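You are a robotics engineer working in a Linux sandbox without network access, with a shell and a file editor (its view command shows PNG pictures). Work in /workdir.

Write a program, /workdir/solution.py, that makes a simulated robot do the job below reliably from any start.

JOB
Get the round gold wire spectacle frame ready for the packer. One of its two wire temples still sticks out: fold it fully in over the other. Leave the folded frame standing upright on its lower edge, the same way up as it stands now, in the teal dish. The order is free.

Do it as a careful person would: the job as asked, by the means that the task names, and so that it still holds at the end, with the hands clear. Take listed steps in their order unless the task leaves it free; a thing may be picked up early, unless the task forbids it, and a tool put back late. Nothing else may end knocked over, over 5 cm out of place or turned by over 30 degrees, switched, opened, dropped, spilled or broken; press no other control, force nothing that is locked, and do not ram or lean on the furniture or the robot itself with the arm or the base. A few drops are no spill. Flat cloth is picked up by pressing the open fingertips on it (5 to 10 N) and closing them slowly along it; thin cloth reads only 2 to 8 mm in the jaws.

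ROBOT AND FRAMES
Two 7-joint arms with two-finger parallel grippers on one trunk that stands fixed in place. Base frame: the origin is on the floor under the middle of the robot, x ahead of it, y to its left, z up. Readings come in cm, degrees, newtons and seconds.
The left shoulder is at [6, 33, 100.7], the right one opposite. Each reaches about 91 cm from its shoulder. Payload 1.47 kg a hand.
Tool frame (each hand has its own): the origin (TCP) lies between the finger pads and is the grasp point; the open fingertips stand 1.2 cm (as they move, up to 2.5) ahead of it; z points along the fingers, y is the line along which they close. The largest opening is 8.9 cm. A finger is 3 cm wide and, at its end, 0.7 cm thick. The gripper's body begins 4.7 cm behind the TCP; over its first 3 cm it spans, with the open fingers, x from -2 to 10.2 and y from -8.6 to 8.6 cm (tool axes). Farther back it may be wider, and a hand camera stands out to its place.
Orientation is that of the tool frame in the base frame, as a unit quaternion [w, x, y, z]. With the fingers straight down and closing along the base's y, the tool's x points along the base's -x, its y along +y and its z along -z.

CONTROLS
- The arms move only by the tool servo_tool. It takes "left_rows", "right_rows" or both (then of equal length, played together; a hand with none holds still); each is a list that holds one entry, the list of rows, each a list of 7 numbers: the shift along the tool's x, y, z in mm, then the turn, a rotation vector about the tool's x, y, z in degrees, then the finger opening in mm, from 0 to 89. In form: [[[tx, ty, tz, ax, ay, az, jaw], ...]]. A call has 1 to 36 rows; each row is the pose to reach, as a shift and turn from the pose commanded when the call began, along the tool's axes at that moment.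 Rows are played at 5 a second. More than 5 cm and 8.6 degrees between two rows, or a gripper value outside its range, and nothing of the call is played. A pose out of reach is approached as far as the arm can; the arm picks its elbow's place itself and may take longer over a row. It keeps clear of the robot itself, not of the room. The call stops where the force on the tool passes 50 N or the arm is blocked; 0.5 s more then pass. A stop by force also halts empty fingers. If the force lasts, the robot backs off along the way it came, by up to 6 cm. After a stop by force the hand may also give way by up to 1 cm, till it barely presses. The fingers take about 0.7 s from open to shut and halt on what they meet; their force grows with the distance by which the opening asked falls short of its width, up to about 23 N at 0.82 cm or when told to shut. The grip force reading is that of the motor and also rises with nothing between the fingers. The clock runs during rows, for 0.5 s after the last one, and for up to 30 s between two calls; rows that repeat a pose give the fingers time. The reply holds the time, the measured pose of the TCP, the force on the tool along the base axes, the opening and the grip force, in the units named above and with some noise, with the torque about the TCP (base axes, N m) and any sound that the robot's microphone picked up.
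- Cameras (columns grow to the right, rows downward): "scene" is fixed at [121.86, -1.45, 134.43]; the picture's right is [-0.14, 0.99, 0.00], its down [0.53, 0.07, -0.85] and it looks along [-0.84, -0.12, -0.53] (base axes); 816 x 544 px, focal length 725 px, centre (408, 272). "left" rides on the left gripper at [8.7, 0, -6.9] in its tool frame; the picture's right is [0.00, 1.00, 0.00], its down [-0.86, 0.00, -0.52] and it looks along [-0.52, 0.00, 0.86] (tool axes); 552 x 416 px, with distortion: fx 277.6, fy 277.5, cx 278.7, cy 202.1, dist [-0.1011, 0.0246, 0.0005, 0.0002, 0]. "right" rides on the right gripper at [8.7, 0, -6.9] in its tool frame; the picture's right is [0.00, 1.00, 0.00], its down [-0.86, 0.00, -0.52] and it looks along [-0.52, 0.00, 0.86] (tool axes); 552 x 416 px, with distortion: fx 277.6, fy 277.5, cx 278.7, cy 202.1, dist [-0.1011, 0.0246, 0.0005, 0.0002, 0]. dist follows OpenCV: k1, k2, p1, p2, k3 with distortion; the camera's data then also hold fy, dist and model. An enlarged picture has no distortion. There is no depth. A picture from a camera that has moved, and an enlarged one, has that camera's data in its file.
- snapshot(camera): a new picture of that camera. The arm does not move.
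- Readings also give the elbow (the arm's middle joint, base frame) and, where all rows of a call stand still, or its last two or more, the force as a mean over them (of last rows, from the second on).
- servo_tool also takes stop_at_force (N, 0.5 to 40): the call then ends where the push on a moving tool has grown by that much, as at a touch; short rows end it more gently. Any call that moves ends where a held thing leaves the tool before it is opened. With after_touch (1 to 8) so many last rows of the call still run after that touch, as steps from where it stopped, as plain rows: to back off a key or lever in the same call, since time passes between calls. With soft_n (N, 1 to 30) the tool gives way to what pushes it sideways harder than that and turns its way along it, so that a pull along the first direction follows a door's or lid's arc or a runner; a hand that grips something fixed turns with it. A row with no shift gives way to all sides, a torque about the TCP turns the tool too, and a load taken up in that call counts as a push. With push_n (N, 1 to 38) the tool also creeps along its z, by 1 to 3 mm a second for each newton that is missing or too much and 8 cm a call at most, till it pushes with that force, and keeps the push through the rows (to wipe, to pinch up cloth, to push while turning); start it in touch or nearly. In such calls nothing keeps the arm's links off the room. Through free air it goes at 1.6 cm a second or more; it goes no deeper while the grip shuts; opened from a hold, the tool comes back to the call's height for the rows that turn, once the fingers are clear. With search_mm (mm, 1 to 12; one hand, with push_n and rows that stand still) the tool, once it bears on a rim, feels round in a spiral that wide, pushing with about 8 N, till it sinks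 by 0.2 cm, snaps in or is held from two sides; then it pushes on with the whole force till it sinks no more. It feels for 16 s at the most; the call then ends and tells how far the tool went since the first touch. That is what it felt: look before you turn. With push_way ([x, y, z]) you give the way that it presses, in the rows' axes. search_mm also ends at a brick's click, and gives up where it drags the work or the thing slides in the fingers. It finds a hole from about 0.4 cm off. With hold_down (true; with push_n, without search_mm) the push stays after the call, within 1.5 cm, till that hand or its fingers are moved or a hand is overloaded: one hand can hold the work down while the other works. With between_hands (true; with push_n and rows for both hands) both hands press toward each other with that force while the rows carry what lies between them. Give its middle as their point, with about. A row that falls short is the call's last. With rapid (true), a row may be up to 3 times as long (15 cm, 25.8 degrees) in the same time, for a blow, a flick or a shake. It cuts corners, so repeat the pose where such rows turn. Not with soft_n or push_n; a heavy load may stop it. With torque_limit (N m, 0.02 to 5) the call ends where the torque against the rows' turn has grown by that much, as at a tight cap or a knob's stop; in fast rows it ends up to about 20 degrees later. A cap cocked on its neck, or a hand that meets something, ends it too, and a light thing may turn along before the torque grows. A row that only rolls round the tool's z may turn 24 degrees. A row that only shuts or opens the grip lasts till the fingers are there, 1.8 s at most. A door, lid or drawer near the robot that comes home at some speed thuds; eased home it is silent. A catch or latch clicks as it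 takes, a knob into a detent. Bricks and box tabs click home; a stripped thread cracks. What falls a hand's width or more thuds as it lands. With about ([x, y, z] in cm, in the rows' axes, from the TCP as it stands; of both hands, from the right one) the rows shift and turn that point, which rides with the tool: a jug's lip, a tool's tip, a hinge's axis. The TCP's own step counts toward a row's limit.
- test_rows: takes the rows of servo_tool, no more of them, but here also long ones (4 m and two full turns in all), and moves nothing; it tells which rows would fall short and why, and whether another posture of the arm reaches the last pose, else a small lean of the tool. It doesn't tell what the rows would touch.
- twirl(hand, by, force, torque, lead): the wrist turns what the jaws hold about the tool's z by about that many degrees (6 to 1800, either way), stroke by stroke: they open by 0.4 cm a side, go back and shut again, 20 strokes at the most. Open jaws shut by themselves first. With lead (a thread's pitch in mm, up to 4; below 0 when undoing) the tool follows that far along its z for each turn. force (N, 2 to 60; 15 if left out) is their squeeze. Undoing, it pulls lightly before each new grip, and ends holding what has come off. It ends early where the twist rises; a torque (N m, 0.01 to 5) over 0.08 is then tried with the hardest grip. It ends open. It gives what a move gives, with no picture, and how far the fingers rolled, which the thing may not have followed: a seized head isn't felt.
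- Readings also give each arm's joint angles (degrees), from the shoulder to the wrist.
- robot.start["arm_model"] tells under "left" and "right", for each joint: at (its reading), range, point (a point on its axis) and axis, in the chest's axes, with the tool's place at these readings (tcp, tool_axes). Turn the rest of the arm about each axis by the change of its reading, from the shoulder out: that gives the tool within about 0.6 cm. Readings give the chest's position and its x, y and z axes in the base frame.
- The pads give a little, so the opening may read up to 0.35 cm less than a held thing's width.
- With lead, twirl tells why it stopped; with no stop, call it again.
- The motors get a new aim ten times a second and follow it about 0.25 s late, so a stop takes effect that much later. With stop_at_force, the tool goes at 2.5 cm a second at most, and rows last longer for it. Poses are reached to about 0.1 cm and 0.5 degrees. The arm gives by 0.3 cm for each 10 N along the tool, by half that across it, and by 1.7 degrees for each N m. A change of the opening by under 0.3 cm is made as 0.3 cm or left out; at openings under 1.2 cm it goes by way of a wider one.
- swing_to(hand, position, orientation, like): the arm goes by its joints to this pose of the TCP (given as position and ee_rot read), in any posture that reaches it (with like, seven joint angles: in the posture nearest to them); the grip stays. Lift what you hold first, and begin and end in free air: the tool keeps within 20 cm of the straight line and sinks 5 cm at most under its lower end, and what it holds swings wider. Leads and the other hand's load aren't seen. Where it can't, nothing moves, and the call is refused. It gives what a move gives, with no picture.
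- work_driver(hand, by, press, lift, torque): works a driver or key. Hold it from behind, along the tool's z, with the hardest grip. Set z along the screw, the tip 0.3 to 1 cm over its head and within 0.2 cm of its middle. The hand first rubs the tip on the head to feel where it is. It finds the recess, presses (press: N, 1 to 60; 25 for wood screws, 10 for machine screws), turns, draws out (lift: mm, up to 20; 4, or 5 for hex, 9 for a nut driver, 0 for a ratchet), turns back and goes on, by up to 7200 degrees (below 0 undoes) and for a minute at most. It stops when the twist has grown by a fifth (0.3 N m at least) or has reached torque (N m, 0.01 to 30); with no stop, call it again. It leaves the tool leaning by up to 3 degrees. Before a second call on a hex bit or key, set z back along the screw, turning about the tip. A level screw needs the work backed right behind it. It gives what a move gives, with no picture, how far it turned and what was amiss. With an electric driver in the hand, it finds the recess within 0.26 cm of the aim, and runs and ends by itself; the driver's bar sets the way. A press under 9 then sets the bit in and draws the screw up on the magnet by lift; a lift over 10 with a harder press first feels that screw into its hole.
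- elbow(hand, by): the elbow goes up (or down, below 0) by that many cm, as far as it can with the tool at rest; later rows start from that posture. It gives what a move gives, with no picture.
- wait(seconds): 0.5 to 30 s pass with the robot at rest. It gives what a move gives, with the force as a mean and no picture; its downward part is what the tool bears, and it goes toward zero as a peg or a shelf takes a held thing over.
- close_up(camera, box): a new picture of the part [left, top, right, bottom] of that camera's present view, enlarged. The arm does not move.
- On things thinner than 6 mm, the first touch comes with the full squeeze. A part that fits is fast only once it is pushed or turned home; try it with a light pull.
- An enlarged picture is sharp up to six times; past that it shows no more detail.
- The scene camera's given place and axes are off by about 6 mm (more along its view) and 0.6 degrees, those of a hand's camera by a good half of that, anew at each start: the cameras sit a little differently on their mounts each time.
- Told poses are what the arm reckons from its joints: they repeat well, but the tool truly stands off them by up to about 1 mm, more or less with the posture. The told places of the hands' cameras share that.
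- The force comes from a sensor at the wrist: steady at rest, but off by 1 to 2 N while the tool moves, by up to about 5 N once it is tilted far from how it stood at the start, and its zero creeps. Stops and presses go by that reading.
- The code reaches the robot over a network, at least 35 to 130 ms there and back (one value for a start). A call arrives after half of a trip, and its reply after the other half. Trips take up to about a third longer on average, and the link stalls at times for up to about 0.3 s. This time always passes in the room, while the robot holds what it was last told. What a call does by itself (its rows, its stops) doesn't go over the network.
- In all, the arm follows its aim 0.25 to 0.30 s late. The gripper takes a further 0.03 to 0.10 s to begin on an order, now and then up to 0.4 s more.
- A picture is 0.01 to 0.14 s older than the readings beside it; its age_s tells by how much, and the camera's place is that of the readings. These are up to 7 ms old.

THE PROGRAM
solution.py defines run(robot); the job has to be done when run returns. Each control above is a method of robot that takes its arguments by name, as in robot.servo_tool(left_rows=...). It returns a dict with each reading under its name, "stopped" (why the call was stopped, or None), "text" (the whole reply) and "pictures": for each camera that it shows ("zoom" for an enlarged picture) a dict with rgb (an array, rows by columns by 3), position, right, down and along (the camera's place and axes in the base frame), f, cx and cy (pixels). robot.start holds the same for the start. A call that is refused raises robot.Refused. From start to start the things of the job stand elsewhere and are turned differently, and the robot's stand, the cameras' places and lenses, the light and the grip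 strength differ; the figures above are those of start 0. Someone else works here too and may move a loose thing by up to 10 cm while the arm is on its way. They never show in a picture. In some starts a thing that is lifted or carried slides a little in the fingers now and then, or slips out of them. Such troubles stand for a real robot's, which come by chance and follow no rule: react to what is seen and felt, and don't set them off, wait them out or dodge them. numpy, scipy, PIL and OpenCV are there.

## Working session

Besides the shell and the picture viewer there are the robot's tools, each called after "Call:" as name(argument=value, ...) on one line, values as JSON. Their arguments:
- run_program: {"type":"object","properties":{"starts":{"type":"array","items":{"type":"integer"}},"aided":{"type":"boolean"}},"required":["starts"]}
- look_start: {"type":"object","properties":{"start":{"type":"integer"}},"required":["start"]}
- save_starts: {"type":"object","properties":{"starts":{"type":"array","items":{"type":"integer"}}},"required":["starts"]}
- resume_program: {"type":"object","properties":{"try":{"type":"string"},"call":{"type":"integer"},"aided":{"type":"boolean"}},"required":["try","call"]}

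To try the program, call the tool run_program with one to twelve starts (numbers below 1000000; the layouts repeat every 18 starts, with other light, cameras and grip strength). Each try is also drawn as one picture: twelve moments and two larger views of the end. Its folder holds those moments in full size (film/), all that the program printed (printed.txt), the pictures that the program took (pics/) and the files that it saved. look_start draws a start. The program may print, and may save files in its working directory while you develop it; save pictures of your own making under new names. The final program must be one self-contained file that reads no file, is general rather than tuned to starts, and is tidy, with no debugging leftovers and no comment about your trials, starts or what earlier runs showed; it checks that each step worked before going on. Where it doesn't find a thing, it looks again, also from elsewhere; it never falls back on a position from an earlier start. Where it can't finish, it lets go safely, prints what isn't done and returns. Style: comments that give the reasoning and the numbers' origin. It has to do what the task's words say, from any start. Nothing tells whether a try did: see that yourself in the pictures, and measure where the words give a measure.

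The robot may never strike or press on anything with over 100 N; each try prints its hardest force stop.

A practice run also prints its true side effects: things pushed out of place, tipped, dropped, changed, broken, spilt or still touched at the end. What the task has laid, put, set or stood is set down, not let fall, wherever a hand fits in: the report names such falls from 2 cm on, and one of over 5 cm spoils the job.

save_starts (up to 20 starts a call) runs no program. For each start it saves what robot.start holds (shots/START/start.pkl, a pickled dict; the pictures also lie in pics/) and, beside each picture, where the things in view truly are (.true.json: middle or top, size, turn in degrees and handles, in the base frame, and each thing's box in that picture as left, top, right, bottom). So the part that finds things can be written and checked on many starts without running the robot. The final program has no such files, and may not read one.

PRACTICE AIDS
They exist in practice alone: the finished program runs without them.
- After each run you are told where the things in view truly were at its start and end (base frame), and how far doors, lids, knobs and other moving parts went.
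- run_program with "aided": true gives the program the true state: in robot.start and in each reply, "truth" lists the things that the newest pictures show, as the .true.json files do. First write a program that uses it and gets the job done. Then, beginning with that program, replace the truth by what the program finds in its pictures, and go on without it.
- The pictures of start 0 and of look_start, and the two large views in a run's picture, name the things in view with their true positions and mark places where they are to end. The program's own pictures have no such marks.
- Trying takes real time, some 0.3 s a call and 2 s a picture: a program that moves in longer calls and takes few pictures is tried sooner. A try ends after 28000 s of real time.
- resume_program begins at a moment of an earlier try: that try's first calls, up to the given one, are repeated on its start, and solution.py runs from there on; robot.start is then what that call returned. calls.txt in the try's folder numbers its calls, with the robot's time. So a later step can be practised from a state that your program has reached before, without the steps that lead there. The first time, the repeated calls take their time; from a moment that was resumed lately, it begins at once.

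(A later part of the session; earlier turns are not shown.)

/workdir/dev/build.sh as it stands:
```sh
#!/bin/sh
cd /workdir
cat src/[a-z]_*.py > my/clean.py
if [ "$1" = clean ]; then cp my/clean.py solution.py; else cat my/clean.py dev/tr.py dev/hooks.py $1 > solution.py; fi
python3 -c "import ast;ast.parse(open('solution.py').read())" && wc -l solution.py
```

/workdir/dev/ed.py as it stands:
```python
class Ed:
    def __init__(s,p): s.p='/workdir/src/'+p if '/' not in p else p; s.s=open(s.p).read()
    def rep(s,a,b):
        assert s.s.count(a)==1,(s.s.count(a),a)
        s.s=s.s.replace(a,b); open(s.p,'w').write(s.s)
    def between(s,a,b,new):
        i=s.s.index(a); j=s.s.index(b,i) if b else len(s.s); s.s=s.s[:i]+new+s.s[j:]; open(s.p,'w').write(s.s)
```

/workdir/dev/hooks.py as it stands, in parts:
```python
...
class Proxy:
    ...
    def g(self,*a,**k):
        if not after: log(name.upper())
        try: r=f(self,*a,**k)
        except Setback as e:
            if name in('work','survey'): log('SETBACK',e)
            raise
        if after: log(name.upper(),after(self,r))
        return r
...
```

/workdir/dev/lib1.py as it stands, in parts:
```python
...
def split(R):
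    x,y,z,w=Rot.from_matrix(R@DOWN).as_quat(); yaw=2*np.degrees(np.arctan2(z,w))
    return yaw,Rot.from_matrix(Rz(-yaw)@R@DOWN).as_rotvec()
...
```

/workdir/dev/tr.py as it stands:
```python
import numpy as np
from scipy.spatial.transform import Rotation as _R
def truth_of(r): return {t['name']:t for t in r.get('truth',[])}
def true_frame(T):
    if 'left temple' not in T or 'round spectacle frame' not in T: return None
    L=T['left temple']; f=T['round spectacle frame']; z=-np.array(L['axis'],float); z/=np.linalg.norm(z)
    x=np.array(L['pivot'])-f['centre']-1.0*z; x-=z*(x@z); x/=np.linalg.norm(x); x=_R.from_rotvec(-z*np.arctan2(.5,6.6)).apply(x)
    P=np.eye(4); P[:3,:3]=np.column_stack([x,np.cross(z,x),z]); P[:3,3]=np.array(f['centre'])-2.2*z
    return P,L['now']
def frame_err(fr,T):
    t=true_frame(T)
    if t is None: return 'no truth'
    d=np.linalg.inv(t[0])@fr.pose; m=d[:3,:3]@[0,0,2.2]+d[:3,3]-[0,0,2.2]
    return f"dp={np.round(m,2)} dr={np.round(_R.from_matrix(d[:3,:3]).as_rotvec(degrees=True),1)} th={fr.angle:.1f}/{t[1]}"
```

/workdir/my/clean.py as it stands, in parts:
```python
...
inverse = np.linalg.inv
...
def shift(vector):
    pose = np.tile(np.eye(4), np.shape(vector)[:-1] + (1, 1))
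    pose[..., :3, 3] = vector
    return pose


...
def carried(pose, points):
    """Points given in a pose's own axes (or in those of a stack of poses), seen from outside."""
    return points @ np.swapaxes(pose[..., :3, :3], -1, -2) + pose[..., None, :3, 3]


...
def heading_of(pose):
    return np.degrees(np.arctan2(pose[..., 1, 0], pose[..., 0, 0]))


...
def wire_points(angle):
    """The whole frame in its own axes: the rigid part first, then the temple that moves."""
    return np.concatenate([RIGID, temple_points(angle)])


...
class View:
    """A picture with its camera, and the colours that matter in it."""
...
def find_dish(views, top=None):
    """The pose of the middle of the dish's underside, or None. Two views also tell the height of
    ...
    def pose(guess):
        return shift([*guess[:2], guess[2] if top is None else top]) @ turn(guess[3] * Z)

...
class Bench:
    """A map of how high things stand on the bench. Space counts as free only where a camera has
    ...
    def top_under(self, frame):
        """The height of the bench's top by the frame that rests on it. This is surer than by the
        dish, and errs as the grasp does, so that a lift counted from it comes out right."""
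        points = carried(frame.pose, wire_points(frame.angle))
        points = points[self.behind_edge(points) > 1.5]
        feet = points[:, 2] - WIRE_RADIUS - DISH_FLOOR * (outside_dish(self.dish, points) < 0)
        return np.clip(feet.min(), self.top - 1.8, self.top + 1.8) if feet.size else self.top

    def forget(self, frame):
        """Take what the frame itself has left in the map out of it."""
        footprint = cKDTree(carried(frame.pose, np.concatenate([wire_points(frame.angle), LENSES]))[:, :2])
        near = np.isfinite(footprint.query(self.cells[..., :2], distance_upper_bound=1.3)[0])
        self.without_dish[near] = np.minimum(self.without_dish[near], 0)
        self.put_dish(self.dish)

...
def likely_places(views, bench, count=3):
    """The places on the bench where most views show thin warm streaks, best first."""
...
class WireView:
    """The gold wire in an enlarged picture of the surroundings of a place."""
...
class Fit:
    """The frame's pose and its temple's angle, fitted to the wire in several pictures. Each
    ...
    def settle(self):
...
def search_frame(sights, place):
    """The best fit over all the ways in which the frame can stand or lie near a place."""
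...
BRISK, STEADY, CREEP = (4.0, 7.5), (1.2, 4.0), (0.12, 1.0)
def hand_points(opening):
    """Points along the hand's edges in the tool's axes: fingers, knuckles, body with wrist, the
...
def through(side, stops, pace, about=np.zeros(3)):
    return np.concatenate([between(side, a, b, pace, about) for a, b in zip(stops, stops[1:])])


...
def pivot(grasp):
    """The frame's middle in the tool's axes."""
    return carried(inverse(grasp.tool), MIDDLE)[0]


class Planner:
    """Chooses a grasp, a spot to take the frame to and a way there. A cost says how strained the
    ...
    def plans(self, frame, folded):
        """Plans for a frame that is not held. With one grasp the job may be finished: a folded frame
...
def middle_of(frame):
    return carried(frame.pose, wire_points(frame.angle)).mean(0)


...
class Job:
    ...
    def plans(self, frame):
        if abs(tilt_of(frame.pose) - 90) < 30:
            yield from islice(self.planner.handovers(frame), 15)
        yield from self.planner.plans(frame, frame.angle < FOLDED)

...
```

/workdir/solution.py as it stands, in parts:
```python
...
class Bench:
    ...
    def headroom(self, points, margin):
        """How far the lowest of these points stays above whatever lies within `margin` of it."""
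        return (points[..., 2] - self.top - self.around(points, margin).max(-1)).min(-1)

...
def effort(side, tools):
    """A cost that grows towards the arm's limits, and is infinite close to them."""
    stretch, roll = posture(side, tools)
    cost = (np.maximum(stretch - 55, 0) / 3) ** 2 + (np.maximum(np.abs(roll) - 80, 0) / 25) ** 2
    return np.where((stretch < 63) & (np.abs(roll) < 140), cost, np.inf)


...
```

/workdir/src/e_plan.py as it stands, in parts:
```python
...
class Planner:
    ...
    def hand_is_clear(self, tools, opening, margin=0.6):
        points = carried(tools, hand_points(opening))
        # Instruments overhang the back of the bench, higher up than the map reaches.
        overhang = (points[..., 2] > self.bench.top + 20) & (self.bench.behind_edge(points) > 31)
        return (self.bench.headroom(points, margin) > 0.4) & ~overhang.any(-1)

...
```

View /workdir/my/case568.png

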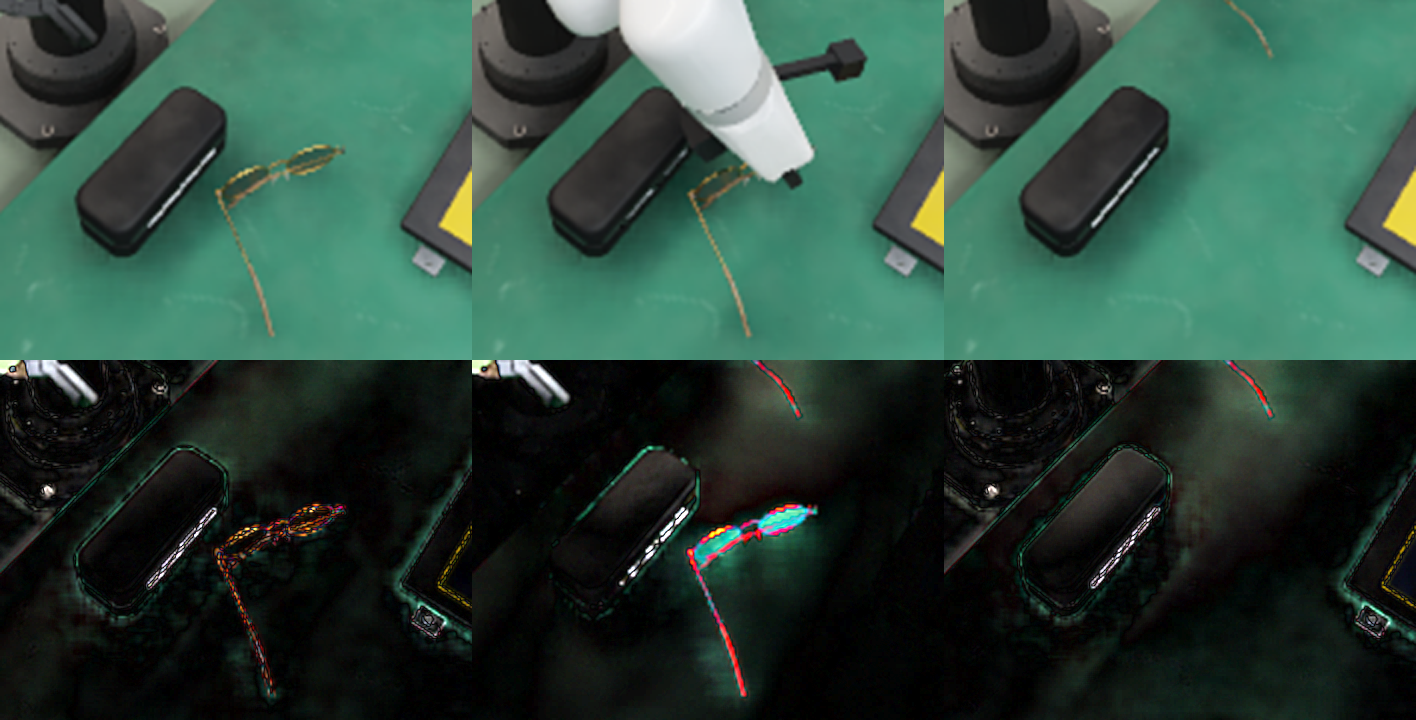

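```bash
cd /workdir; cat dev/benches.py; cat dev/t10.py | head -50; ls shots | head -30; python3 - <<'EOF'
import json,glob
for f in sorted(glob.glob('/workdir/shots/10/pics/*scene.true.json')):
    d=json.load(open(f))
    for t in (d if isinstance(d,list) else d.get('things',d)):
        if 'case' in str(t): print(t)
print(open('/workdir/runs/023_start568/pics/005_left.json').read()[:900])
EOF
```

```text
import sys,pickle,glob,re
sys.path.insert(0,'/workdir/my')
from clean import *
from tr import *
np.set_printoptions(suppress=True,linewidth=200)
RUNS={int(r.split('start')[1])%18:r for r in sorted(glob.glob('/workdir/runs/01[126]_*'))}
def gs(g): return f"{g.side} lens{np.sign(g.tool[0,3]):+.0f} tilt{np.degrees(np.arctan2(-g.tool[0,2],-g.tool[2,2])):.0f} flip{np.sign(g.tool[0,0]):+.0f} c{g.cost:.1f}"
def bench_of(layout):
    fs=sorted(glob.glob(RUNS[layout]+'/p[0-9]*.pkl')); V=[];T={}
    for f in fs:
        d=pickle.load(open(f,'rb')); T={**truth_of(d),**T}
        for c,p in d['pictures'].items():
            if c!='zoom': V.append(View(c,p))
        if len(V)==4: break
    dish=shift([*T['washed dish']['centre'][:2],80.]); b=Bench(V,dish); fr=Frame(*true_frame(T)); b.forget(fr)
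    return b,fr
def lying(pl,place,yaw,roll,ang=SHUT):
    b=pl.bench; P=shift([*place,80])@turn(yaw*Z)@turn(roll*X)@shift(-MIDDLE)
    return Frame(pl.raised(P,ang,0.3*(outside_dish(b.dish,P[:3,3])[0]<0)),ang)
from benches import *
from multiprocessing import Pool
import time
def one(layout):
    b,fr=bench_of(layout); pl=Planner(b,1); out=[]; t0=time.time()
    d=b.dish[:2,3]; r=np.random.default_rng(layout)
    for place in (d,d+[-3,-19]):
        s=''
        for yaw,roll in ((-80,90),(-70,-85),(-30,90),(70,90),(70,-85),(20,-85)):
            p=next(pl.handovers(lying(pl,place+r.uniform(-2,2,2),yaw,roll)),None); s+=p.grasp.side[0] if p else '.'
        out.append(s)
    return layout,d,out,round(time.time()-t0)
for r in Pool(2).imap(one,[0,1,2,3,5,9,13,16]): print(*r,flush=True)
0
1
10
11
12
13
14
15
16
17
2
25
26
3
32
35
4
43
5
53
6
7
71
8
9
{'name': 'glasses case lid', 'centre': [66.0, -45.0, 84.8], 'handles': [[62.3, -45.0, 83.0]], 'moves': 'turns', 'axis': [0.0, 1.0, 0.0], 'pivot': [69.4, -45.0, 82.8], 'now': -0.0, 'shut_open': [0.0, 100.0], 'box': [178, 236, 269, 302]}
{'name': 'glasses case', 'centre': [66.0, -45.0, 81.4], 'size': [16.6, 6.6, 2.8], 'yaw': -90.0, 'tilt': 0, 'foot_top_z': [80.0, 82.8], 'box': [180, 265, 271, 317]}
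{"position": [52.04, 31.99, 121.83], "right": [-0.9928, 0.0008, -0.1202], "down": [0.0618, 0.8607, -0.5053], "along": [0.1031, -0.5091, -0.8545], "f": 277.6, "cx": 278.7, "cy": 202.1, "fy": 277.5, "dist": [-0.1011, 0.0246, 0.0005, 0.0002, 0], "model": "radial", "age_s": 0.092}
```

```bash
cd /workdir; cat > dev/t12.py <<'EOF'
import sys,json,time
sys.path.insert(0,'/workdir/my')
from clean import *
np.set_printoptions(suppress=True,linewidth=200,precision=2)
def pic(run,n):
    d=json.load(open(f'{run}/pics/{n}.json')); d['rgb']=cv2.imread(f'{run}/pics/{n}.png')[:,:,::-1].copy()
    return {k:(np.array(v) if isinstance(v,list) else v) for k,v in d.items()}
def first_plan(run):
    import glob,os
    names=sorted(os.path.basename(f)[:-4] for f in glob.glob(run+'/pics/*.png'))[3:11]
    views=[View(n.split('_')[1],pic(run,n)) for n in names[:3]]
    dish=find_dish(views); b=Bench(views,dish); place=likely_places(views,b)[0]
    sights=[WireView(View(v.camera,pic(run,n)),place) for v,n in zip(views,names[3:6])]
    fit=search_frame(sights,place)
    v=View(names[6].split('_')[1],pic(run,names[6]))
    fit=Fit(fit.sights+[WireView(View(v.camera,pic(run,names[7])),middle_of(fit.frame))],fit.frame).settle()
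    dish=find_dish(views+[v],b.top_under(fit.frame)); b=Bench(views+[v],dish); b.forget(fit.frame)
    pl=Planner(b,0); t=time.time(); plan=next(pl.plans(fit.frame,False)); print('plan time',round(time.time()-t,1))
    return b,fit.frame,plan
def case_gap(p,c):
    q=np.abs(p-[c[0],c[1],82.7])-[3.3,8.3,2.7]
    return np.linalg.norm(np.maximum(q,0),axis=-1)+np.minimum(q.max(-1),0)
if __name__=='__main__':
    run=sys.argv[1]; c=eval(sys.argv[2])
    b,fr,plan=first_plan(run); g=plan.grasp
    print('top',b.top,'frame',fr.pose[:3,3],heading_of(fr.pose),g.side,g.opening,g.cost,plan.folds)
    for s in plan.stops: print(s[:3,3],round(heading_of(s)))
    t0=fr.pose@g.tool
    print('approach hand',[round(case_gap(carried(t0@shift(-d*Z),hand_points(g.opening)),c).min(),2) for d in (7,4,2,0)])
    tools=through(g.side,plan.stops@g.tool,STEADY,pivot(g))
    for t in tools[:20]:
        w=case_gap(carried(t@inverse(g.tool),wire_points(fr.angle)),c); h=case_gap(carried(t,hand_points(8)),c)
        print(t[:3,3],'wire',round(w.min(),2),wire_points(fr.angle)[w.argmin()],'hand',round(h.min(),2),hand_points(8)[h.argmin()])
    i0,j0=((np.array(c)-[7,12]-b.CORNER)/b.CELL).astype(int)
    for row in b.height[i0:i0+32,j0:j0+48]: print(''.join('#' if h>9.5 else ' ' if h<0 else str(int(h)) for h in row))
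EOF
python3 dev/t12.py runs/023_start568 "(66,-45)"
```

```text
plan time 2.4
top 79.6996392043848 frame [ 75.9  -37.75  79.71] -121.26565826862249 right 31.312223581830825 2.5993655375707863 False
[ 75.9  -37.75  79.71] -121
[ 75.9  -37.75  83.71] -121
[ 75.9  -37.76  83.7 ] -121
[ 60.49 -12.    83.7 ] -105
approach hand [np.float64(5.14), np.float64(4.28), np.float64(4.07), np.float64(2.5)]
[ 77.32 -35.5   85.65] wire 3.17 [6.64 0.02 3.2 ] hand 3.44 [-3.5 -5.  -5. ]
[ 77.32 -35.5   86.65] wire 3.17 [6.64 0.02 3.2 ] hand 4.4 [-3.5 -5.  -5. ]
[ 77.32 -35.5   87.65] wire 3.21 [6.64 0.02 3.2 ] hand 5.38 [-3.5 -5.  -5. ]
[ 77.32 -35.5   88.65] wire 3.5 [6.64 0.02 3.2 ] hand 6.31 [-1.5 -1.9  0.9]
[ 77.32 -35.49  88.63] wire 3.51 [6.64 0.02 3.2 ] hand 6.3 [-1.5 -1.9  0.9]
[ 76.71 -34.48  88.63] wire 2.98 [ 5.87 -0.07  2.02] hand 6.04 [-1.5 -1.9  0.9]
[ 76.09 -33.47  88.63] wire 2.44 [ 5.83 -0.07  1.84] hand 5.99 [-1.5 -1.9  0.9]
[ 75.47 -32.47  88.63] wire 1.9 [ 5.83 -0.07  1.84] hand 6.15 [-1.5  -1.9  -0.55]
[ 74.85 -31.46  88.63] wire 1.37 [ 5.83 -0.07  1.84] hand 6.47 [-1.5  -1.9  -0.55]
[ 74.23 -30.46  88.63] wire 0.84 [ 5.83 -0.07  1.84] hand 6.78 [-3.5  -1.67 -5.  ]
[ 73.62 -29.45  88.63] wire 0.31 [ 5.78 -0.08  1.66] hand 7.04 [-3.5  0.  -5. ]
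[ 73.   -28.45  88.63] wire 0.72 [ 5.83 -0.07  1.84] hand 7.33 [-3.5  0.  -5. ]
[ 72.38 -27.44  88.63] wire 1.54 [6.62 1.31 3.2 ] hand 7.66 [-3.5   1.67 -5.  ]
[ 71.76 -26.44  88.63] wire 1.81 [6.63 2.31 3.2 ] hand 8.07 [-3.5   1.67 -5.  ]
[ 71.14 -25.44  88.63] wire 2.25 [6.63 3.12 3.2 ] hand 8.49 [-3.5   3.33 -5.  ]
[ 70.52 -24.43  88.63] wire 2.8 [6.63 3.92 3.2 ] hand 8.98 [-3.5   3.33 -5.  ]
[ 69.9  -23.43  88.63] wire 3.42 [6.63 4.93 3.2 ] hand 9.48 [-3.5  5.  -5. ]
[ 69.28 -22.43  88.63] wire 4.09 [6.64 5.74 3.2 ] hand 10.06 [-3.5  5.  -5. ]
[ 68.66 -21.42  88.63] wire 4.79 [6.64 6.54 3.2 ] hand 10.72 [-6.   1.8 -9. ]
[ 68.04 -20.42  88.63] wire 5.52 [6.64 7.35 3.2 ] hand 11.3 [-6.   1.8 -9. ]
000000000000000000000000000000000000000000000000
000000000000000000000000000000000000000000000000
000000000000000000000000000000000000000000000000
000000000000000000000000000000000000000000000000
000000000000000000000000000000000000000000000000
000000000000000000000000000000000000000000000000
000000000000000000000000000000000000000000000000
000000000000000000000000000000000000000000000000
000000000000666777788899999#####0000000000000000
00003440556666777788889999##########000000000000
00013450566667777888889999############0000000000
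000124556666677778888999999##########00000000000
000013556666777777888899999###########0000000000
00001245666667777788889999############0000000000
000001355666677778888889999###########0000000000
00000134666667777788889999999#########0000000000
000001346666667777888888999999999999990000000000
000001345666677777778888888888888888880000000000
000001345666666776777777777777777777700000000000
000001245556566666666666666666666666000000000000
000000234555455555555555455555555000000000000000
000000123444433444433444444440000000000000000000
000000012222332223332333300000000000000000000000
000000000001111111111100000000000000000000000000
000000000000000000000000000000000000000000000000
000000000000000000000000000000000000000000000000
000000000000000000000000000000000000000000000000
000000000000000000000000000000000000000000000000
000000000000000000000000000000000000000000000000
000000000000000000000000000000000000000000000000
000000000000000000000000000000000000000000000000
000000000000000000000000000000000000000000000000
```

```bash
cd /workdir; cp solution.py my/solution_run023.py; dev/edit <<'EOF'
from ed import Ed
e=Ed('e_plan.py')
e.between('''        for vias in ([tilted], [tilted, shift(way) @ tilted]''','''                return [frame.pose] + stops''','''        detours = ([tilted], [tilted, shift(way) @ tilted], [tilted, shift(way * Y) @ tilted],
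                   [tilted, shift(-way * X) @ over], [])
        # The map is off by up to 1 cm, so that much more room is worth a detour.
        for room, vias in product((margin + 1, margin), detours):
            stops = [lifted, *vias, over]
            tools = through(grasp.side, np.array(stops) @ grasp.tool, (2.0, 8.0), pivot(grasp))
            wire = carried(tools @ inverse(grasp.tool), wire_points(frame.angle)[::3])
            if (np.isfinite(effort(grasp.side, tools)).all() and self.bench.headroom(wire, room).min() > 0.3
                    and self.hand_is_clear(tools, grasp.opening - 18, room).all()):
''')
EOF
dev/build.sh clean; sed -n '/def route/,/return None/p' solution.py; python3 dev/t12.py runs/023_start568 "(66,-45)" | grep -v '^[0-9#]*$' | cut -c1-110 | head -24
cat > dev/t13.py <<'EOF'
from t12 import *
import glob,re
from multiprocessing import Pool
CASE={408:(66,-45),427:(66,-30),446:(56,-40),465:(66,-50),484:(71,-30),549:(71,-40),568:(66,-45),541:(71,-40)}
def one(s):
    run=f'/workdir/runs/023_start{s}'; c=CASE[s]
    b,fr,plan=first_plan(run); g=plan.grasp
    if len(plan.stops)<2: return s,'in place'
    tools=through(g.side,plan.stops@g.tool,STEADY,pivot(g))
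    return s,len(plan.stops),round(case_gap(carried(tools@inverse(g.tool),wire_points(fr.angle)),c).min(),2),round(case_gap(carried(tools,hand_points(8)),c).min(),2)
for r in Pool(2).imap(one,CASE): print(r)
EOF
python3 dev/t13.py
```

```text
1308 solution.py
    def route(self, frame, grasp, spot, carry):
        """The stops, as frame poses, of a clear way for the held frame to just over a spot, or
        None. It is lifted as it is and tilted as at the spot, then turned on the way there, which
        may be a detour; failing that, it is also tilted on the way."""
        height, margin = carry
        if np.allclose(spot[:2], levelled(frame.pose)[:2], atol=0.02) and tilt_of(frame.pose) < 8:
            return [frame.pose]
        lifted, over = self.raised(np.array([frame.pose, spot]), frame.angle, height)
        tilted = turn((heading_of(lifted) - heading_of(over)) * Z) @ over
        tilted = shift((carried(lifted, MIDDLE) - carried(tilted, MIDDLE))[0] * [1, 1, 0]) @ tilted
        way = over[:3, 3] - tilted[:3, 3]
        detours = ([tilted], [tilted, shift(way) @ tilted], [tilted, shift(way * Y) @ tilted],
                   [tilted, shift(-way * X) @ over], [])
        # The map is off by up to 1 cm, so that much more room is worth a detour.
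        for room, vias in product((margin + 1, margin), detours):
            stops = [lifted, *vias, over]
            tools = through(grasp.side, np.array(stops) @ grasp.tool, (2.0, 8.0), pivot(grasp))
            wire = carried(tools @ inverse(grasp.tool), wire_points(frame.angle)[::3])
            if (np.isfinite(effort(grasp.side, tools)).all() and self.bench.headroom(wire, room).min() > 0.3
                    and self.hand_is_clear(tools, grasp.opening - 18, room).all()):
                return [frame.pose] + stops
        return None
plan time 2.5
top 79.6996392043848 frame [ 75.9  -37.75  79.71] -121.26565826862249 right 31.312223581830825 2.5993655375707
[ 75.9  -37.75  79.71] -121
[ 75.9  -37.75  83.71] -121
[ 75.9  -37.76  83.7 ] -121
[ 75.9 -12.   83.7] -121
[ 60.49 -12.    83.7 ] -105
approach hand [np.float64(5.14), np.float64(4.28), np.float64(4.07), np.float64(2.5)]
[ 77.32 -35.5   85.65] wire 3.17 [6.64 0.02 3.2 ] hand 3.44 [-3.5 -5.  -5. ]
[ 77.32 -35.5   86.65] wire 3.17 [6.64 0.02 3.2 ] hand 4.4 [-3.5 -5.  -5. ]
[ 77.32 -35.5   87.65] wire 3.21 [6.64 0.02 3.2 ] hand 5.38 [-3.5 -5.  -5. ]
[ 77.32 -35.5   88.65] wire 3.5 [6.64 0.02 3.2 ] hand 6.31 [-1.5 -1.9  0.9]
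[ 77.32 -35.49  88.63] wire 3.51 [6.64 0.02 3.2 ] hand 6.3 [-1.5 -1.9  0.9]
[ 77.32 -34.32  88.63] wire 3.51 [6.64 0.02 3.2 ] hand 6.38 [-3.5 -5.  -5. ]
[ 77.32 -33.14  88.63] wire 3.51 [6.64 0.02 3.2 ] hand 6.57 [-3.5 -5.  -5. ]
[ 77.32 -31.97  88.63] wire 3.51 [6.64 0.02 3.2 ] hand 6.95 [-3.5 -5.  -5. ]
[ 77.32 -30.8   88.63] wire 3.51 [6.64 0.02 3.2 ] hand 7.42 [-3.5  -3.33 -5.  ]
[ 77.32 -29.63  88.63] wire 3.51 [6.64 0.02 3.2 ] hand 7.98 [-3.5  -3.33 -5.  ]
[ 77.32 -28.46  88.63] wire 3.52 [6.64 0.02 3.2 ] hand 8.66 [-3.5  -3.33 -5.  ]
[ 77.32 -27.29  88.63] wire 3.8 [6.64 0.02 3.2 ] hand 9.34 [-6.  -1.8 -9. ]
[ 77.32 -26.12  88.63] wire 4.38 [6.64 0.02 3.2 ] hand 9.71 [-6.  -1.8 -9. ]
[ 77.32 -24.95  88.63] wire 5.17 [6.64 0.02 3.2 ] hand 10.2 [-6.  -1.8 -9. ]
[ 77.32 -23.78  88.63] wire 6.08 [6.64 0.02 3.2 ] hand 10.8 [-6.  -1.8 -9. ]
[ 77.32 -22.61  88.63] wire 7.06 [6.63 0.26 3.2 ] hand 11.34 [-6.   1.8 -9. ]
plan time 1.6
plan time 9.5
plan time 2.5
plan time 1.6
plan time 2.5
plan time 1.8
plan time 1.1
plan time 2.3
(408, 3, np.float64(17.18), np.float64(6.52))
(427, 4, np.float64(10.2), np.float64(1.78))
(446, 4, np.float64(15.06), np.float64(4.58))
(465, 4, np.float64(1.59), np.float64(9.55))
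(484, 4, np.float64(7.08), np.float64(14.08))
(549, 3, np.float64(1.72), np.float64(3.48))
(568, 5, np.float64(3.17), np.float64(3.44))
(541, 4, np.float64(9.79), np.float64(16.03))
```

Call:
run_program(starts=[19998,20665,21332,21999,22666,23333,24000,24667,25334])

```text
start 19998: the program ran to its end; ended at 158 s after 111 calls; force stops 0; side effects: none; picture: runs/024_start19998/film.png
truly, at the start (base frame, cm): left temple middle [68.3, -27.6, 82.4], turned to 90.0 degrees (shut 8.0, open 90.0); round spectacle frame middle [64.6, -17.2, 82.2], turned -124.0 degrees; washed dish middle [68.0, 2.0, 81.1], turned 0.0 degrees; glasses case lid middle [66.0, -50.0, 84.8], turned to -0.0 degrees (shut 0.0, open 100.0); right temple middle [64.0, -18.9, 82.4], turned to 0.0 degrees (shut 0.0, open 90.0); glasses case middle [66.0, -50.0, 81.4], turned -90.0 degrees
truly, at the end (base frame, cm): left temple middle [67.8, 4.1, 82.8], turned to 8.0 degrees (shut 8.0, open 90.0); round spectacle frame middle [67.2, 1.8, 82.6], turned -61.0 degrees; washed dish middle [68.0, 2.0, 81.1], turned 0.0 degrees; glasses case lid middle [66.0, -50.0, 84.8], turned to -0.0 degrees (shut 0.0, open 100.0); glasses case middle [66.0, -50.0, 81.4], turned -90.0 degrees; parts scale power switch middle [78.1, 30.0, 83.5], turned to -0.0 degrees (shut 0.0, open 20.0); parts scale tare button middle [78.3, 10.5, 84.5], slid to -0.0 (shut 0.0, open 0.4); right temple middle [68.5, 0.5, 82.8], turned to 0.0 degrees (shut 0.0, open 90.0)
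truly, parts that move: left temple turns from 8 (shut) to 90 (open) degrees: 90 at the start, 8 to 90 on the way, 8 at the end; glasses case lid turns from 0 (shut) to 100 (open) degrees: -0 at the start, -0 to -0 on the way, -0 at the end; right temple turns from 0 (shut) to 90 (open) degrees: 0 at the start, 0 to 0 on the way, 0 at the end; parts scale power switch turns from 0 (shut) to 20 (open) degrees: -0 at the start, -0 to -0 on the way, -0 at the end; parts scale tare button slides from 0 (shut) to 4 (open) mm: -0 at the start, -0 to -0 on the way, -0 at the end; packing bench left drawer slides from 0 (shut) to 340 (open) mm: 0 at the start, 0 to 0 on the way, 0 at the end; bar code reader power switch turns from 0 (shut) to 20 (open) degrees: -0 at the start, -0 to -0 on the way, -0 at the end; parts scale pan slides from -1 (shut) to 12 (open) mm: -0 at the start, -0 to -0 on the way, -0 at the end
Done: the folded frame stands upright in the dish.

start 20665: the program ran to its end; ended at 148 s after 111 calls; force stops 0; side effects: none; picture: runs/024_start20665/film.png
truly, at the start (base frame, cm): left temple middle [62.3, -11.6, 82.3], turned to 90.0 degrees (shut 8.0, open 90.0); round spectacle frame middle [71.8, -6.1, 82.2], turned 157.0 degrees; washed dish middle [73.0, 12.0, 81.1], turned 0.0 degrees; glasses case lid middle [71.0, -40.0, 84.8], turned to -0.0 degrees (shut 0.0, open 100.0); glasses case middle [71.0, -40.0, 81.4], turned -90.0 degrees; right temple middle [70.0, -5.8, 82.4], turned to 0.0 degrees (shut 0.0, open 90.0); parts scale tare button middle [83.3, 20.5, 84.5], slid to -0.0 (shut 0.0, open 0.4)
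truly, at the end (base frame, cm): left temple middle [74.1, 13.1, 82.8], turned to 8.0 degrees (shut 8.0, open 90.0); round spectacle frame middle [72.8, 11.2, 82.6], turned -79.0 degrees; washed dish middle [73.0, 12.0, 81.1], turned 0.0 degrees; glasses case lid middle [71.0, -40.0, 84.8], turned to -0.0 degrees (shut 0.0, open 100.0); glasses case middle [71.0, -40.0, 81.4], turned -90.0 degrees; right temple middle [73.6, 9.5, 82.8], turned to 0.0 degrees (shut 0.0, open 90.0); parts scale tare button middle [83.3, 20.5, 84.5], slid to -0.0 (shut 0.0, open 0.4); parts scale power switch middle [83.2, 40.0, 83.5], turned to -0.0 degrees (shut 0.0, open 20.0)
truly, parts that move: left temple turns from 8 (shut) to 90 (open) degrees: 90 at the start, 8 to 90 on the way, 8 at the end; glasses case lid turns from 0 (shut) to 100 (open) degrees: -0 at the start, -0 to -0 on the way, -0 at the end; right temple turns from 0 (shut) to 90 (open) degrees: 0 at the start, 0 to 0 on the way, 0 at the end; parts scale tare button slides from 0 (shut) to 4 (open) mm: -0 at the start, -0 to -0 on the way, -0 at the end; parts scale power switch turns from 0 (shut) to 20 (open) degrees: -0 at the start, -0 to -0 on the way, -0 at the end; packing bench left drawer slides from 0 (shut) to 340 (open) mm: 0 at the start, 0 to 0 on the way, 0 at the end; bar code reader power switch turns from 0 (shut) to 20 (open) degrees: -0 at the start, -0 to -0 on the way, -0 at the end; parts scale pan slides from -1 (shut) to 12 (open) mm: -0 at the start, -0 to -0 on the way, -0 at the end
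Done: the folded frame stands upright in the dish.

start 21332: the program ran to its end; ended at 160 s after 111 calls; force stops 0; side effects: none; picture: runs/024_start21332/film.png
truly, at the start (base frame, cm): left temple middle [65.5, -27.2, 82.4], turned to 90.0 degrees (shut 8.0, open 90.0); round spectacle frame middle [73.9, -20.1, 82.2], turned 167.0 degrees; washed dish middle [68.0, 12.0, 81.1], turned 0.0 degrees; glasses case lid middle [66.0, -40.0, 84.8], turned to -0.0 degrees (shut 0.0, open 100.0); glasses case middle [66.0, -40.0, 81.4], turned -90.0 degrees; right temple middle [72.1, -20.1, 82.4], turned to 0.0 degrees (shut 0.0, open 90.0)
truly, at the end (base frame, cm): left temple middle [69.3, 13.6, 82.8], turned to 8.0 degrees (shut 8.0, open 90.0); round spectacle frame middle [67.6, 11.9, 82.6], turned -92.0 degrees; washed dish middle [68.0, 12.0, 81.1], turned 0.0 degrees; glasses case lid middle [66.0, -40.0, 84.8], turned to -0.0 degrees (shut 0.0, open 100.0); glasses case middle [66.0, -40.0, 81.4], turned -90.0 degrees; right temple middle [68.1, 10.1, 82.8], turned to 0.0 degrees (shut 0.0, open 90.0); parts scale tare button middle [78.3, 20.5, 84.5], slid to -0.0 (shut 0.0, open 0.4); parts scale power switch middle [78.2, 40.0, 83.5], turned to -0.0 degrees (shut 0.0, open 20.0)
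truly, parts that move: left temple turns from 8 (shut) to 90 (open) degrees: 90 at the start, 8 to 90 on the way, 8 at the end; glasses case lid turns from 0 (shut) to 100 (open) degrees: -0 at the start, -0 to -0 on the way, -0 at the end; right temple turns from 0 (shut) to 90 (open) degrees: 0 at the start, 0 to 0 on the way, 0 at the end; parts scale tare button slides from 0 (shut) to 4 (open) mm: -0 at the start, -0 to -0 on the way, -0 at the end; parts scale power switch turns from 0 (shut) to 20 (open) degrees: -0 at the start, -0 to -0 on the way, -0 at the end; bar code reader power switch turns from 0 (shut) to 20 (open) degrees: -0 at the start, -0 to -0 on the way, -0 at the end; label printer power switch turns from 0 (shut) to 20 (open) degrees: -0 at the start, -0 to -0 on the way, -0 at the end; packing bench left drawer slides from 0 (shut) to 340 (open) mm: 0 at the start, 0 to 0 on the way, 0 at the end
Done: the folded frame stands upright in the dish.

start 21999: the program ran to its end; ended at 114 s after 89 calls; force stops 0; side effects: none; picture: runs/024_start21999/film.png
truly, at the start (base frame, cm): left temple middle [64.6, -1.8, 82.4], turned to 90.0 degrees (shut 8.0, open 90.0); round spectacle frame middle [72.0, -9.9, 82.2], turned 79.0 degrees; washed dish middle [63.0, 17.0, 81.1], turned 0.0 degrees; glasses case lid middle [61.0, -35.0, 84.8], turned to -0.0 degrees (shut 0.0, open 100.0); glasses case middle [61.0, -35.0, 81.4], turned -90.0 degrees; right temple middle [71.9, -8.1, 82.4], turned to 0.0 degrees (shut 0.0, open 90.0)
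truly, at the end (base frame, cm): left temple middle [60.8, 14.7, 82.8], turned to 8.0 degrees (shut 8.0, open 90.0); round spectacle frame middle [62.7, 16.1, 82.6], turned 79.0 degrees; washed dish middle [63.0, 17.0, 81.1], turned 0.0 degrees; glasses case lid middle [61.0, -35.0, 84.8], turned to -0.0 degrees (shut 0.0, open 100.0); right temple middle [62.6, 17.9, 82.8], turned to 0.0 degrees (shut 0.0, open 90.0); glasses case middle [61.0, -35.0, 81.4], turned -90.0 degrees; parts scale tare button middle [73.3, 25.5, 84.5], slid to -0.0 (shut 0.0, open 0.4); parts scale power switch middle [73.2, 45.0, 83.5], turned to -0.0 degrees (shut 0.0, open 20.0); label printer power switch middle [85.2, -52.2, 84.1], turned to -0.0 degrees (shut 0.0, open 20.0); parts scale pan middle [92.0, 35.0, 88.8], slid to -0.0 (shut -0.1, open 1.2)
truly, parts that move: left temple turns from 8 (shut) to 90 (open) degrees: 90 at the start, 8 to 90 on the way, 8 at the end; glasses case lid turns from 0 (shut) to 100 (open) degrees: -0 at the start, -0 to -0 on the way, -0 at the end; right temple turns from 0 (shut) to 90 (open) degrees: 0 at the start, 0 to 0 on the way, 0 at the end; parts scale tare button slides from 0 (shut) to 4 (open) mm: -0 at the start, -0 to -0 on the way, -0 at the end; parts scale pan slides from -1 (shut) to 12 (open) mm: -0 at the start, -0 to -0 on the way, -0 at the end; label printer power switch turns from 0 (shut) to 20 (open) degrees: -0 at the start, -0 to -0 on the way, -0 at the end; parts scale power switch turns from 0 (shut) to 20 (open) degrees: -0 at the start, -0 to -0 on the way, -0 at the end; bar code reader power switch turns from 0 (shut) to 20 (open) degrees: -0 at the start, -0 to -0 on the way, -0 at the end
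Done: the folded frame stands upright in the dish.

start 22666: the program ran to its end; ended at 178 s after 122 calls; force stops 0; side effects: none; picture: runs/024_start22666/film.png
truly, at the start (base frame, cm): left temple middle [57.9, -19.0, 82.4], turned to 90.0 degrees (shut 8.0, open 90.0); round spectacle frame middle [61.0, -29.6, 82.2], turned 53.0 degrees; washed dish middle [58.0, 2.0, 81.1], turned 0.0 degrees; right temple middle [61.7, -27.9, 82.4], turned to 0.0 degrees (shut 0.0, open 90.0); glasses case lid middle [56.0, -50.0, 84.8], turned to -0.0 degrees (shut 0.0, open 100.0); glasses case middle [56.0, -50.0, 81.4], turned -90.0 degrees; parts scale tare button middle [68.3, 10.5, 84.5], slid to -0.0 (shut 0.0, open 0.4)
truly, at the end (base frame, cm): left temple middle [57.7, 3.2, 82.8], turned to 8.0 degrees (shut 8.0, open 90.0); round spectacle frame middle [56.8, 1.0, 82.6], turned -69.0 degrees; washed dish middle [58.0, 2.0, 81.1], turned 0.0 degrees; glasses case lid middle [56.0, -50.0, 84.8], turned to -0.0 degrees (shut 0.0, open 100.0); glasses case middle [56.0, -50.0, 81.4], turned -90.0 degrees; parts scale power switch middle [68.2, 30.0, 83.5], turned to -0.0 degrees (shut 0.0, open 20.0); parts scale tare button middle [68.3, 10.5, 84.5], slid to -0.0 (shut 0.0, open 0.4); parts scale pan middle [87.0, 20.0, 88.8], slid to -0.0 (shut -0.1, open 1.2); right temple middle [57.8, -0.5, 82.8], turned to 0.0 degrees (shut 0.0, open 90.0); label printer power switch middle [80.2, -67.2, 84.1], turned to -0.0 degrees (shut 0.0, open 20.0)
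truly, parts that move: left temple turns from 8 (shut) to 90 (open) degrees: 90 at the start, 8 to 90 on the way, 8 at the end; right temple turns from 0 (shut) to 90 (open) degrees: 0 at the start, 0 to 0 on the way, 0 at the end; glasses case lid turns from 0 (shut) to 100 (open) degrees: -0 at the start, -0 to -0 on the way, -0 at the end; parts scale tare button slides from 0 (shut) to 4 (open) mm: -0 at the start, -0 to -0 on the way, -0 at the end; parts scale power switch turns from 0 (shut) to 20 (open) degrees: -0 at the start, -0 to -0 on the way, -0 at the end; parts scale pan slides from -1 (shut) to 12 (open) mm: -0 at the start, -0 to -0 on the way, -0 at the end; label printer power switch turns from 0 (shut) to 20 (open) degrees: -0 at the start, -0 to -0 on the way, -0 at the end; bar code reader power switch turns from 0 (shut) to 20 (open) degrees: -0 at the start, -0 to -0 on the way, -0 at the end
Done: the folded frame stands upright in the dish.

start 23333: the program ran to its end; ended at 134 s after 100 calls; force stops 0; side effects: none; picture: runs/024_start23333/film.png
truly, at the start (base frame, cm): left temple middle [69.3, -8.3, 82.4], turned to 90.0 degrees (shut 8.0, open 90.0); round spectacle frame middle [59.9, -14.0, 82.2], turned -22.0 degrees; washed dish middle [53.0, 12.0, 81.1], turned 0.0 degrees; parts scale tare button middle [63.3, 20.5, 84.5], slid to -0.0 (shut 0.0, open 0.4); glasses case lid middle [51.0, -40.0, 84.8], turned to -0.0 degrees (shut 0.0, open 100.0); glasses case middle [51.0, -40.0, 81.4], turned -90.0 degrees; right temple middle [61.7, -14.2, 82.4], turned to 0.0 degrees (shut 0.0, open 90.0); parts scale power switch middle [63.2, 40.0, 83.5], turned to -0.0 degrees (shut 0.0, open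 20.0); packing bench left drawer middle [57.0, 25.0, 64.8], slid to 0.0 (shut 0.0, open 34.0); parts scale pan middle [82.0, 30.0, 88.8], slid to -0.0 (shut -0.1, open 1.2)
truly, at the end (base frame, cm): left temple middle [53.4, 14.3, 82.8], turned to 8.0 degrees (shut 8.0, open 90.0); round spectacle frame middle [52.4, 12.2, 82.6], turned -71.0 degrees; washed dish middle [53.0, 12.0, 81.1], turned 0.0 degrees; glasses case lid middle [51.0, -40.0, 84.8], turned to -0.0 degrees (shut 0.0, open 100.0); parts scale tare button middle [63.3, 20.5, 84.5], slid to -0.0 (shut 0.0, open 0.4); parts scale power switch middle [63.2, 40.0, 83.5], turned to -0.0 degrees (shut 0.0, open 20.0); glasses case middle [51.0, -40.0, 81.4], turned -90.0 degrees; right temple middle [53.4, 10.7, 82.8], turned to 0.0 degrees (shut 0.0, open 90.0); parts scale pan middle [82.0, 30.0, 88.8], slid to -0.0 (shut -0.1, open 1.2); label printer power switch middle [75.2, -57.2, 84.1], turned to -0.0 degrees (shut 0.0, open 20.0)
truly, parts that move: left temple turns from 8 (shut) to 90 (open) degrees: 90 at the start, 8 to 90 on the way, 8 at the end; parts scale tare button slides from 0 (shut) to 4 (open) mm: -0 at the start, -0 to -0 on the way, -0 at the end; glasses case lid turns from 0 (shut) to 100 (open) degrees: -0 at the start, -0 to -0 on the way, -0 at the end; right temple turns from 0 (shut) to 90 (open) degrees: 0 at the start, 0 to 0 on the way, 0 at the end; parts scale power switch turns from 0 (shut) to 20 (open) degrees: -0 at the start, -0 to -0 on the way, -0 at the end; packing bench left drawer slides from 0 (shut) to 340 (open) mm: 0 at the start, 0 to 0 on the way, 0 at the end; parts scale pan slides from -1 (shut) to 12 (open) mm: -0 at the start, -0 to -0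 on the way, -0 at the end; label printer power switch turns from 0 (shut) to 20 (open) degrees: -0 at the start, -0 to -0 on the way, -0 at the end
Done: the folded frame stands upright in the dish.

start 24000: the program ran to its end; ended at 179 s after 131 calls; force stops 0; side effects: none; picture: runs/024_start24000/film.png
truly, at the start (base frame, cm): left temple middle [47.8, -12.0, 82.4], turned to 90.0 degrees (shut 8.0, open 90.0); round spectacle frame middle [56.1, -4.7, 82.2], turned 168.0 degrees; washed dish middle [53.0, 12.0, 81.1], turned 0.0 degrees; right temple middle [54.2, -4.8, 82.4], turned to 0.0 degrees (shut 0.0, open 90.0); glasses case lid middle [51.0, -40.0, 84.8], turned to -0.0 degrees (shut 0.0, open 100.0); glasses case middle [51.0, -40.0, 81.4], turned -90.0 degrees; parts scale tare button middle [63.3, 20.5, 84.5], slid to -0.0 (shut 0.0, open 0.4)
truly, at the end (base frame, cm): left temple middle [53.6, 14.3, 82.8], turned to 8.0 degrees (shut 8.0, open 90.0); round spectacle frame middle [52.7, 12.0, 82.6], turned -66.0 degrees; washed dish middle [53.0, 12.0, 81.1], turned 0.0 degrees; glasses case lid middle [51.0, -40.0, 84.8], turned to -0.0 degrees (shut 0.0, open 100.0); parts scale tare button middle [63.3, 20.5, 84.5], slid to -0.0 (shut 0.0, open 0.4); parts scale power switch middle [63.2, 40.0, 83.5], turned to -0.0 degrees (shut 0.0, open 20.0); glasses case middle [51.0, -40.0, 81.4], turned -90.0 degrees; right temple middle [53.9, 10.6, 82.8], turned to 0.0 degrees (shut 0.0, open 90.0); parts scale pan middle [82.0, 30.0, 88.8], slid to -0.0 (shut -0.1, open 1.2); label printer power switch middle [75.2, -57.2, 84.1], turned to -0.0 degrees (shut 0.0, open 20.0)
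truly, parts that move: left temple turns from 8 (shut) to 90 (open) degrees: 90 at the start, 8 to 90 on the way, 8 at the end; right temple turns from 0 (shut) to 90 (open) degrees: 0 at the start, 0 to 0 on the way, 0 at the end; glasses case lid turns from 0 (shut) to 100 (open) degrees: -0 at the start, -0 to -0 on the way, -0 at the end; parts scale tare button slides from 0 (shut) to 4 (open) mm: -0 at the start, -0 to -0 on the way, -0 at the end; parts scale power switch turns from 0 (shut) to 20 (open) degrees: -0 at the start, -0 to -0 on the way, -0 at the end; parts scale pan slides from -1 (shut) to 12 (open) mm: -0 at the start, -0 to -0 on the way, -0 at the end; label printer power switch turns from 0 (shut) to 20 (open) degrees: -0 at the start, -0 to -0 on the way, -0 at the end; bar code reader power switch turns from 0 (shut) to 20 (open) degrees: -0 at the start, -0 to -0 on the way, -0 at the end
Done: the folded frame stands upright in the dish.

start 24667: the program ran to its end; ended at 266 s after 173 calls; force stops 0; side effects: none; picture: runs/024_start24667/film.png
truly, at the start (base frame, cm): left temple middle [49.5, 6.5, 78.4], turned to 89.8 degrees (shut 8.0, open 90.0); round spectacle frame middle [59.0, 2.3, 82.0], turned 107.0 degrees; washed dish middle [63.0, 22.0, 81.1], turned 0.0 degrees; right temple middle [58.1, 3.9, 82.0], turned to 0.0 degrees (shut 0.0, open 90.0); glasses case lid middle [61.0, -30.0, 84.8], turned to -0.0 degrees (shut 0.0, open 100.0); glasses case middle [61.0, -30.0, 81.4], turned -90.0 degrees; parts scale tare button middle [73.3, 30.5, 84.5], slid to -0.0 (shut 0.0, open 0.4); parts scale power switch middle [73.2, 50.0, 83.5], turned to -0.0 degrees (shut 0.0, open 20.0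); white inner box middle [59.0, 25.8, 64.8], turned -90.0 degrees; white inner box middle [59.0, 44.2, 64.8], turned -90.0 degrees; packing bench left drawer middle [67.0, 35.0, 64.8], slid to 0.0 (shut 0.0, open 34.0)
truly, at the end (base frame, cm): left temple middle [61.3, 21.0, 82.8], turned to 8.0 degrees (shut 8.0, open 90.0); round spectacle frame middle [63.6, 21.2, 82.6], turned 49.0 degrees; washed dish middle [63.0, 22.0, 81.1], turned 0.0 degrees; right temple middle [64.4, 22.8, 82.8], turned to 0.0 degrees (shut 0.0, open 90.0); parts scale tare button middle [73.3, 30.5, 84.5], slid to -0.0 (shut 0.0, open 0.4); parts scale power switch middle [73.2, 50.0, 83.5], turned to -0.0 degrees (shut 0.0, open 20.0); glasses case lid middle [61.0, -30.0, 84.8], turned to -0.0 degrees (shut 0.0, open 100.0); glasses case middle [61.0, -30.0, 81.4], turned -90.0 degrees
truly, parts that move: left temple turns from 8 (shut) to 90 (open) degrees: 89.8 at the start, 8 to 90 on the way, 8 at the end; right temple turns from 0 (shut) to 90 (open) degrees: 0 at the start, 0 to 0 on the way, 0 at the end; glasses case lid turns from 0 (shut) to 100 (open) degrees: -0 at the start, -0 to -0 on the way, -0 at the end; parts scale tare button slides from 0 (shut) to 4 (open) mm: -0 at the start, -0 to -0 on the way, -0 at the end; parts scale power switch turns from 0 (shut) to 20 (open) degrees: -0 at the start, -0 to -0 on the way, -0 at the end; packing bench left drawer slides from 0 (shut) to 340 (open) mm: 0 at the start, 0 to 0 on the way, 0 at the end; label printer power switch turns from 0 (shut) to 20 (open) degrees: -0 at the start, -0 to -0 on the way, -0 at the end; label printer print button slides from 0 (shut) to 4 (open) mm: -0 at the start, -0 to -0 on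 the way, -0 at the end
Setback: the arm cannot go on from the posture that it has come in
Setback: the arm cannot go on from the posture that it has come in
Setback: the arm cannot go on from the posture that it has come in
Done: the folded frame stands upright in the dish.

start 25334: the program ran to its end; ended at 110 s after 83 calls; force stops 0; side effects: none; picture: runs/024_start25334/film.png
truly, at the start (base frame, cm): left temple middle [66.4, -4.7, 82.4], turned to 82.7 degrees (shut 8.0, open 90.0); round spectacle frame middle [71.8, -13.6, 82.2], turned 64.0 degrees; washed dish middle [63.2, 7.3, 81.1], turned 1.0 degrees; glasses case lid middle [61.0, -45.0, 84.8], turned to -0.0 degrees (shut 0.0, open 100.0); glasses case middle [61.0, -45.0, 81.4], turned -90.0 degrees; right temple middle [72.2, -11.8, 82.4], turned to 0.4 degrees (shut 0.0, open 90.0)
truly, at the end (base frame, cm): left temple middle [60.7, 5.4, 82.8], turned to 8.0 degrees (shut 8.0, open 90.0); round spectacle frame middle [63.0, 6.2, 82.6], turned 63.0 degrees; washed dish middle [63.2, 7.3, 81.1], turned 1.0 degrees; glasses case lid middle [61.0, -45.0, 84.8], turned to -0.0 degrees (shut 0.0, open 100.0); glasses case middle [61.0, -45.0, 81.4], turned -90.0 degrees; parts scale power switch middle [73.2, 35.0, 83.5], turned to -0.0 degrees (shut 0.0, open 20.0); parts scale tare button middle [73.3, 15.5, 84.5], slid to -0.0 (shut 0.0, open 0.4); right temple middle [63.4, 8.0, 82.8], turned to 0.0 degrees (shut 0.0, open 90.0); label printer power switch middle [85.2, -62.2, 84.1], turned to -0.0 degrees (shut 0.0, open 20.0); parts scale pan middle [92.0, 25.0, 88.8], slid to -0.0 (shut -0.1, open 1.2)
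truly, parts that move: left temple turns from 8 (shut) to 90 (open) degrees: 82.7 at the start, 8 to 84.2 on the way, 8 at the end; glasses case lid turns from 0 (shut) to 100 (open) degrees: -0 at the start, -0 to -0 on the way, -0 at the end; right temple turns from 0 (shut) to 90 (open) degrees: 0.4 at the start, -0 to 0.4 on the way, 0 at the end; parts scale tare button slides from 0 (shut) to 4 (open) mm: -0 at the start, -0 to -0 on the way, -0 at the end; label printer power switch turns from 0 (shut) to 20 (open) degrees: -0 at the start, -0 to -0 on the way, -0 at the end; parts scale pan slides from -1 (shut) to 12 (open) mm: -0 at the start, -0 to -0 on the way, -0 at the end; parts scale power switch turns from 0 (shut) to 20 (open) degrees: -0 at the start, -0 to -0 on the way, -0 at the end; bar code reader power switch turns from 0 (shut) to 20 (open) degrees: -0 at the start, -0 to -0 on the way, -0 at the end
Done: the folded frame stands upright in the dish.
```

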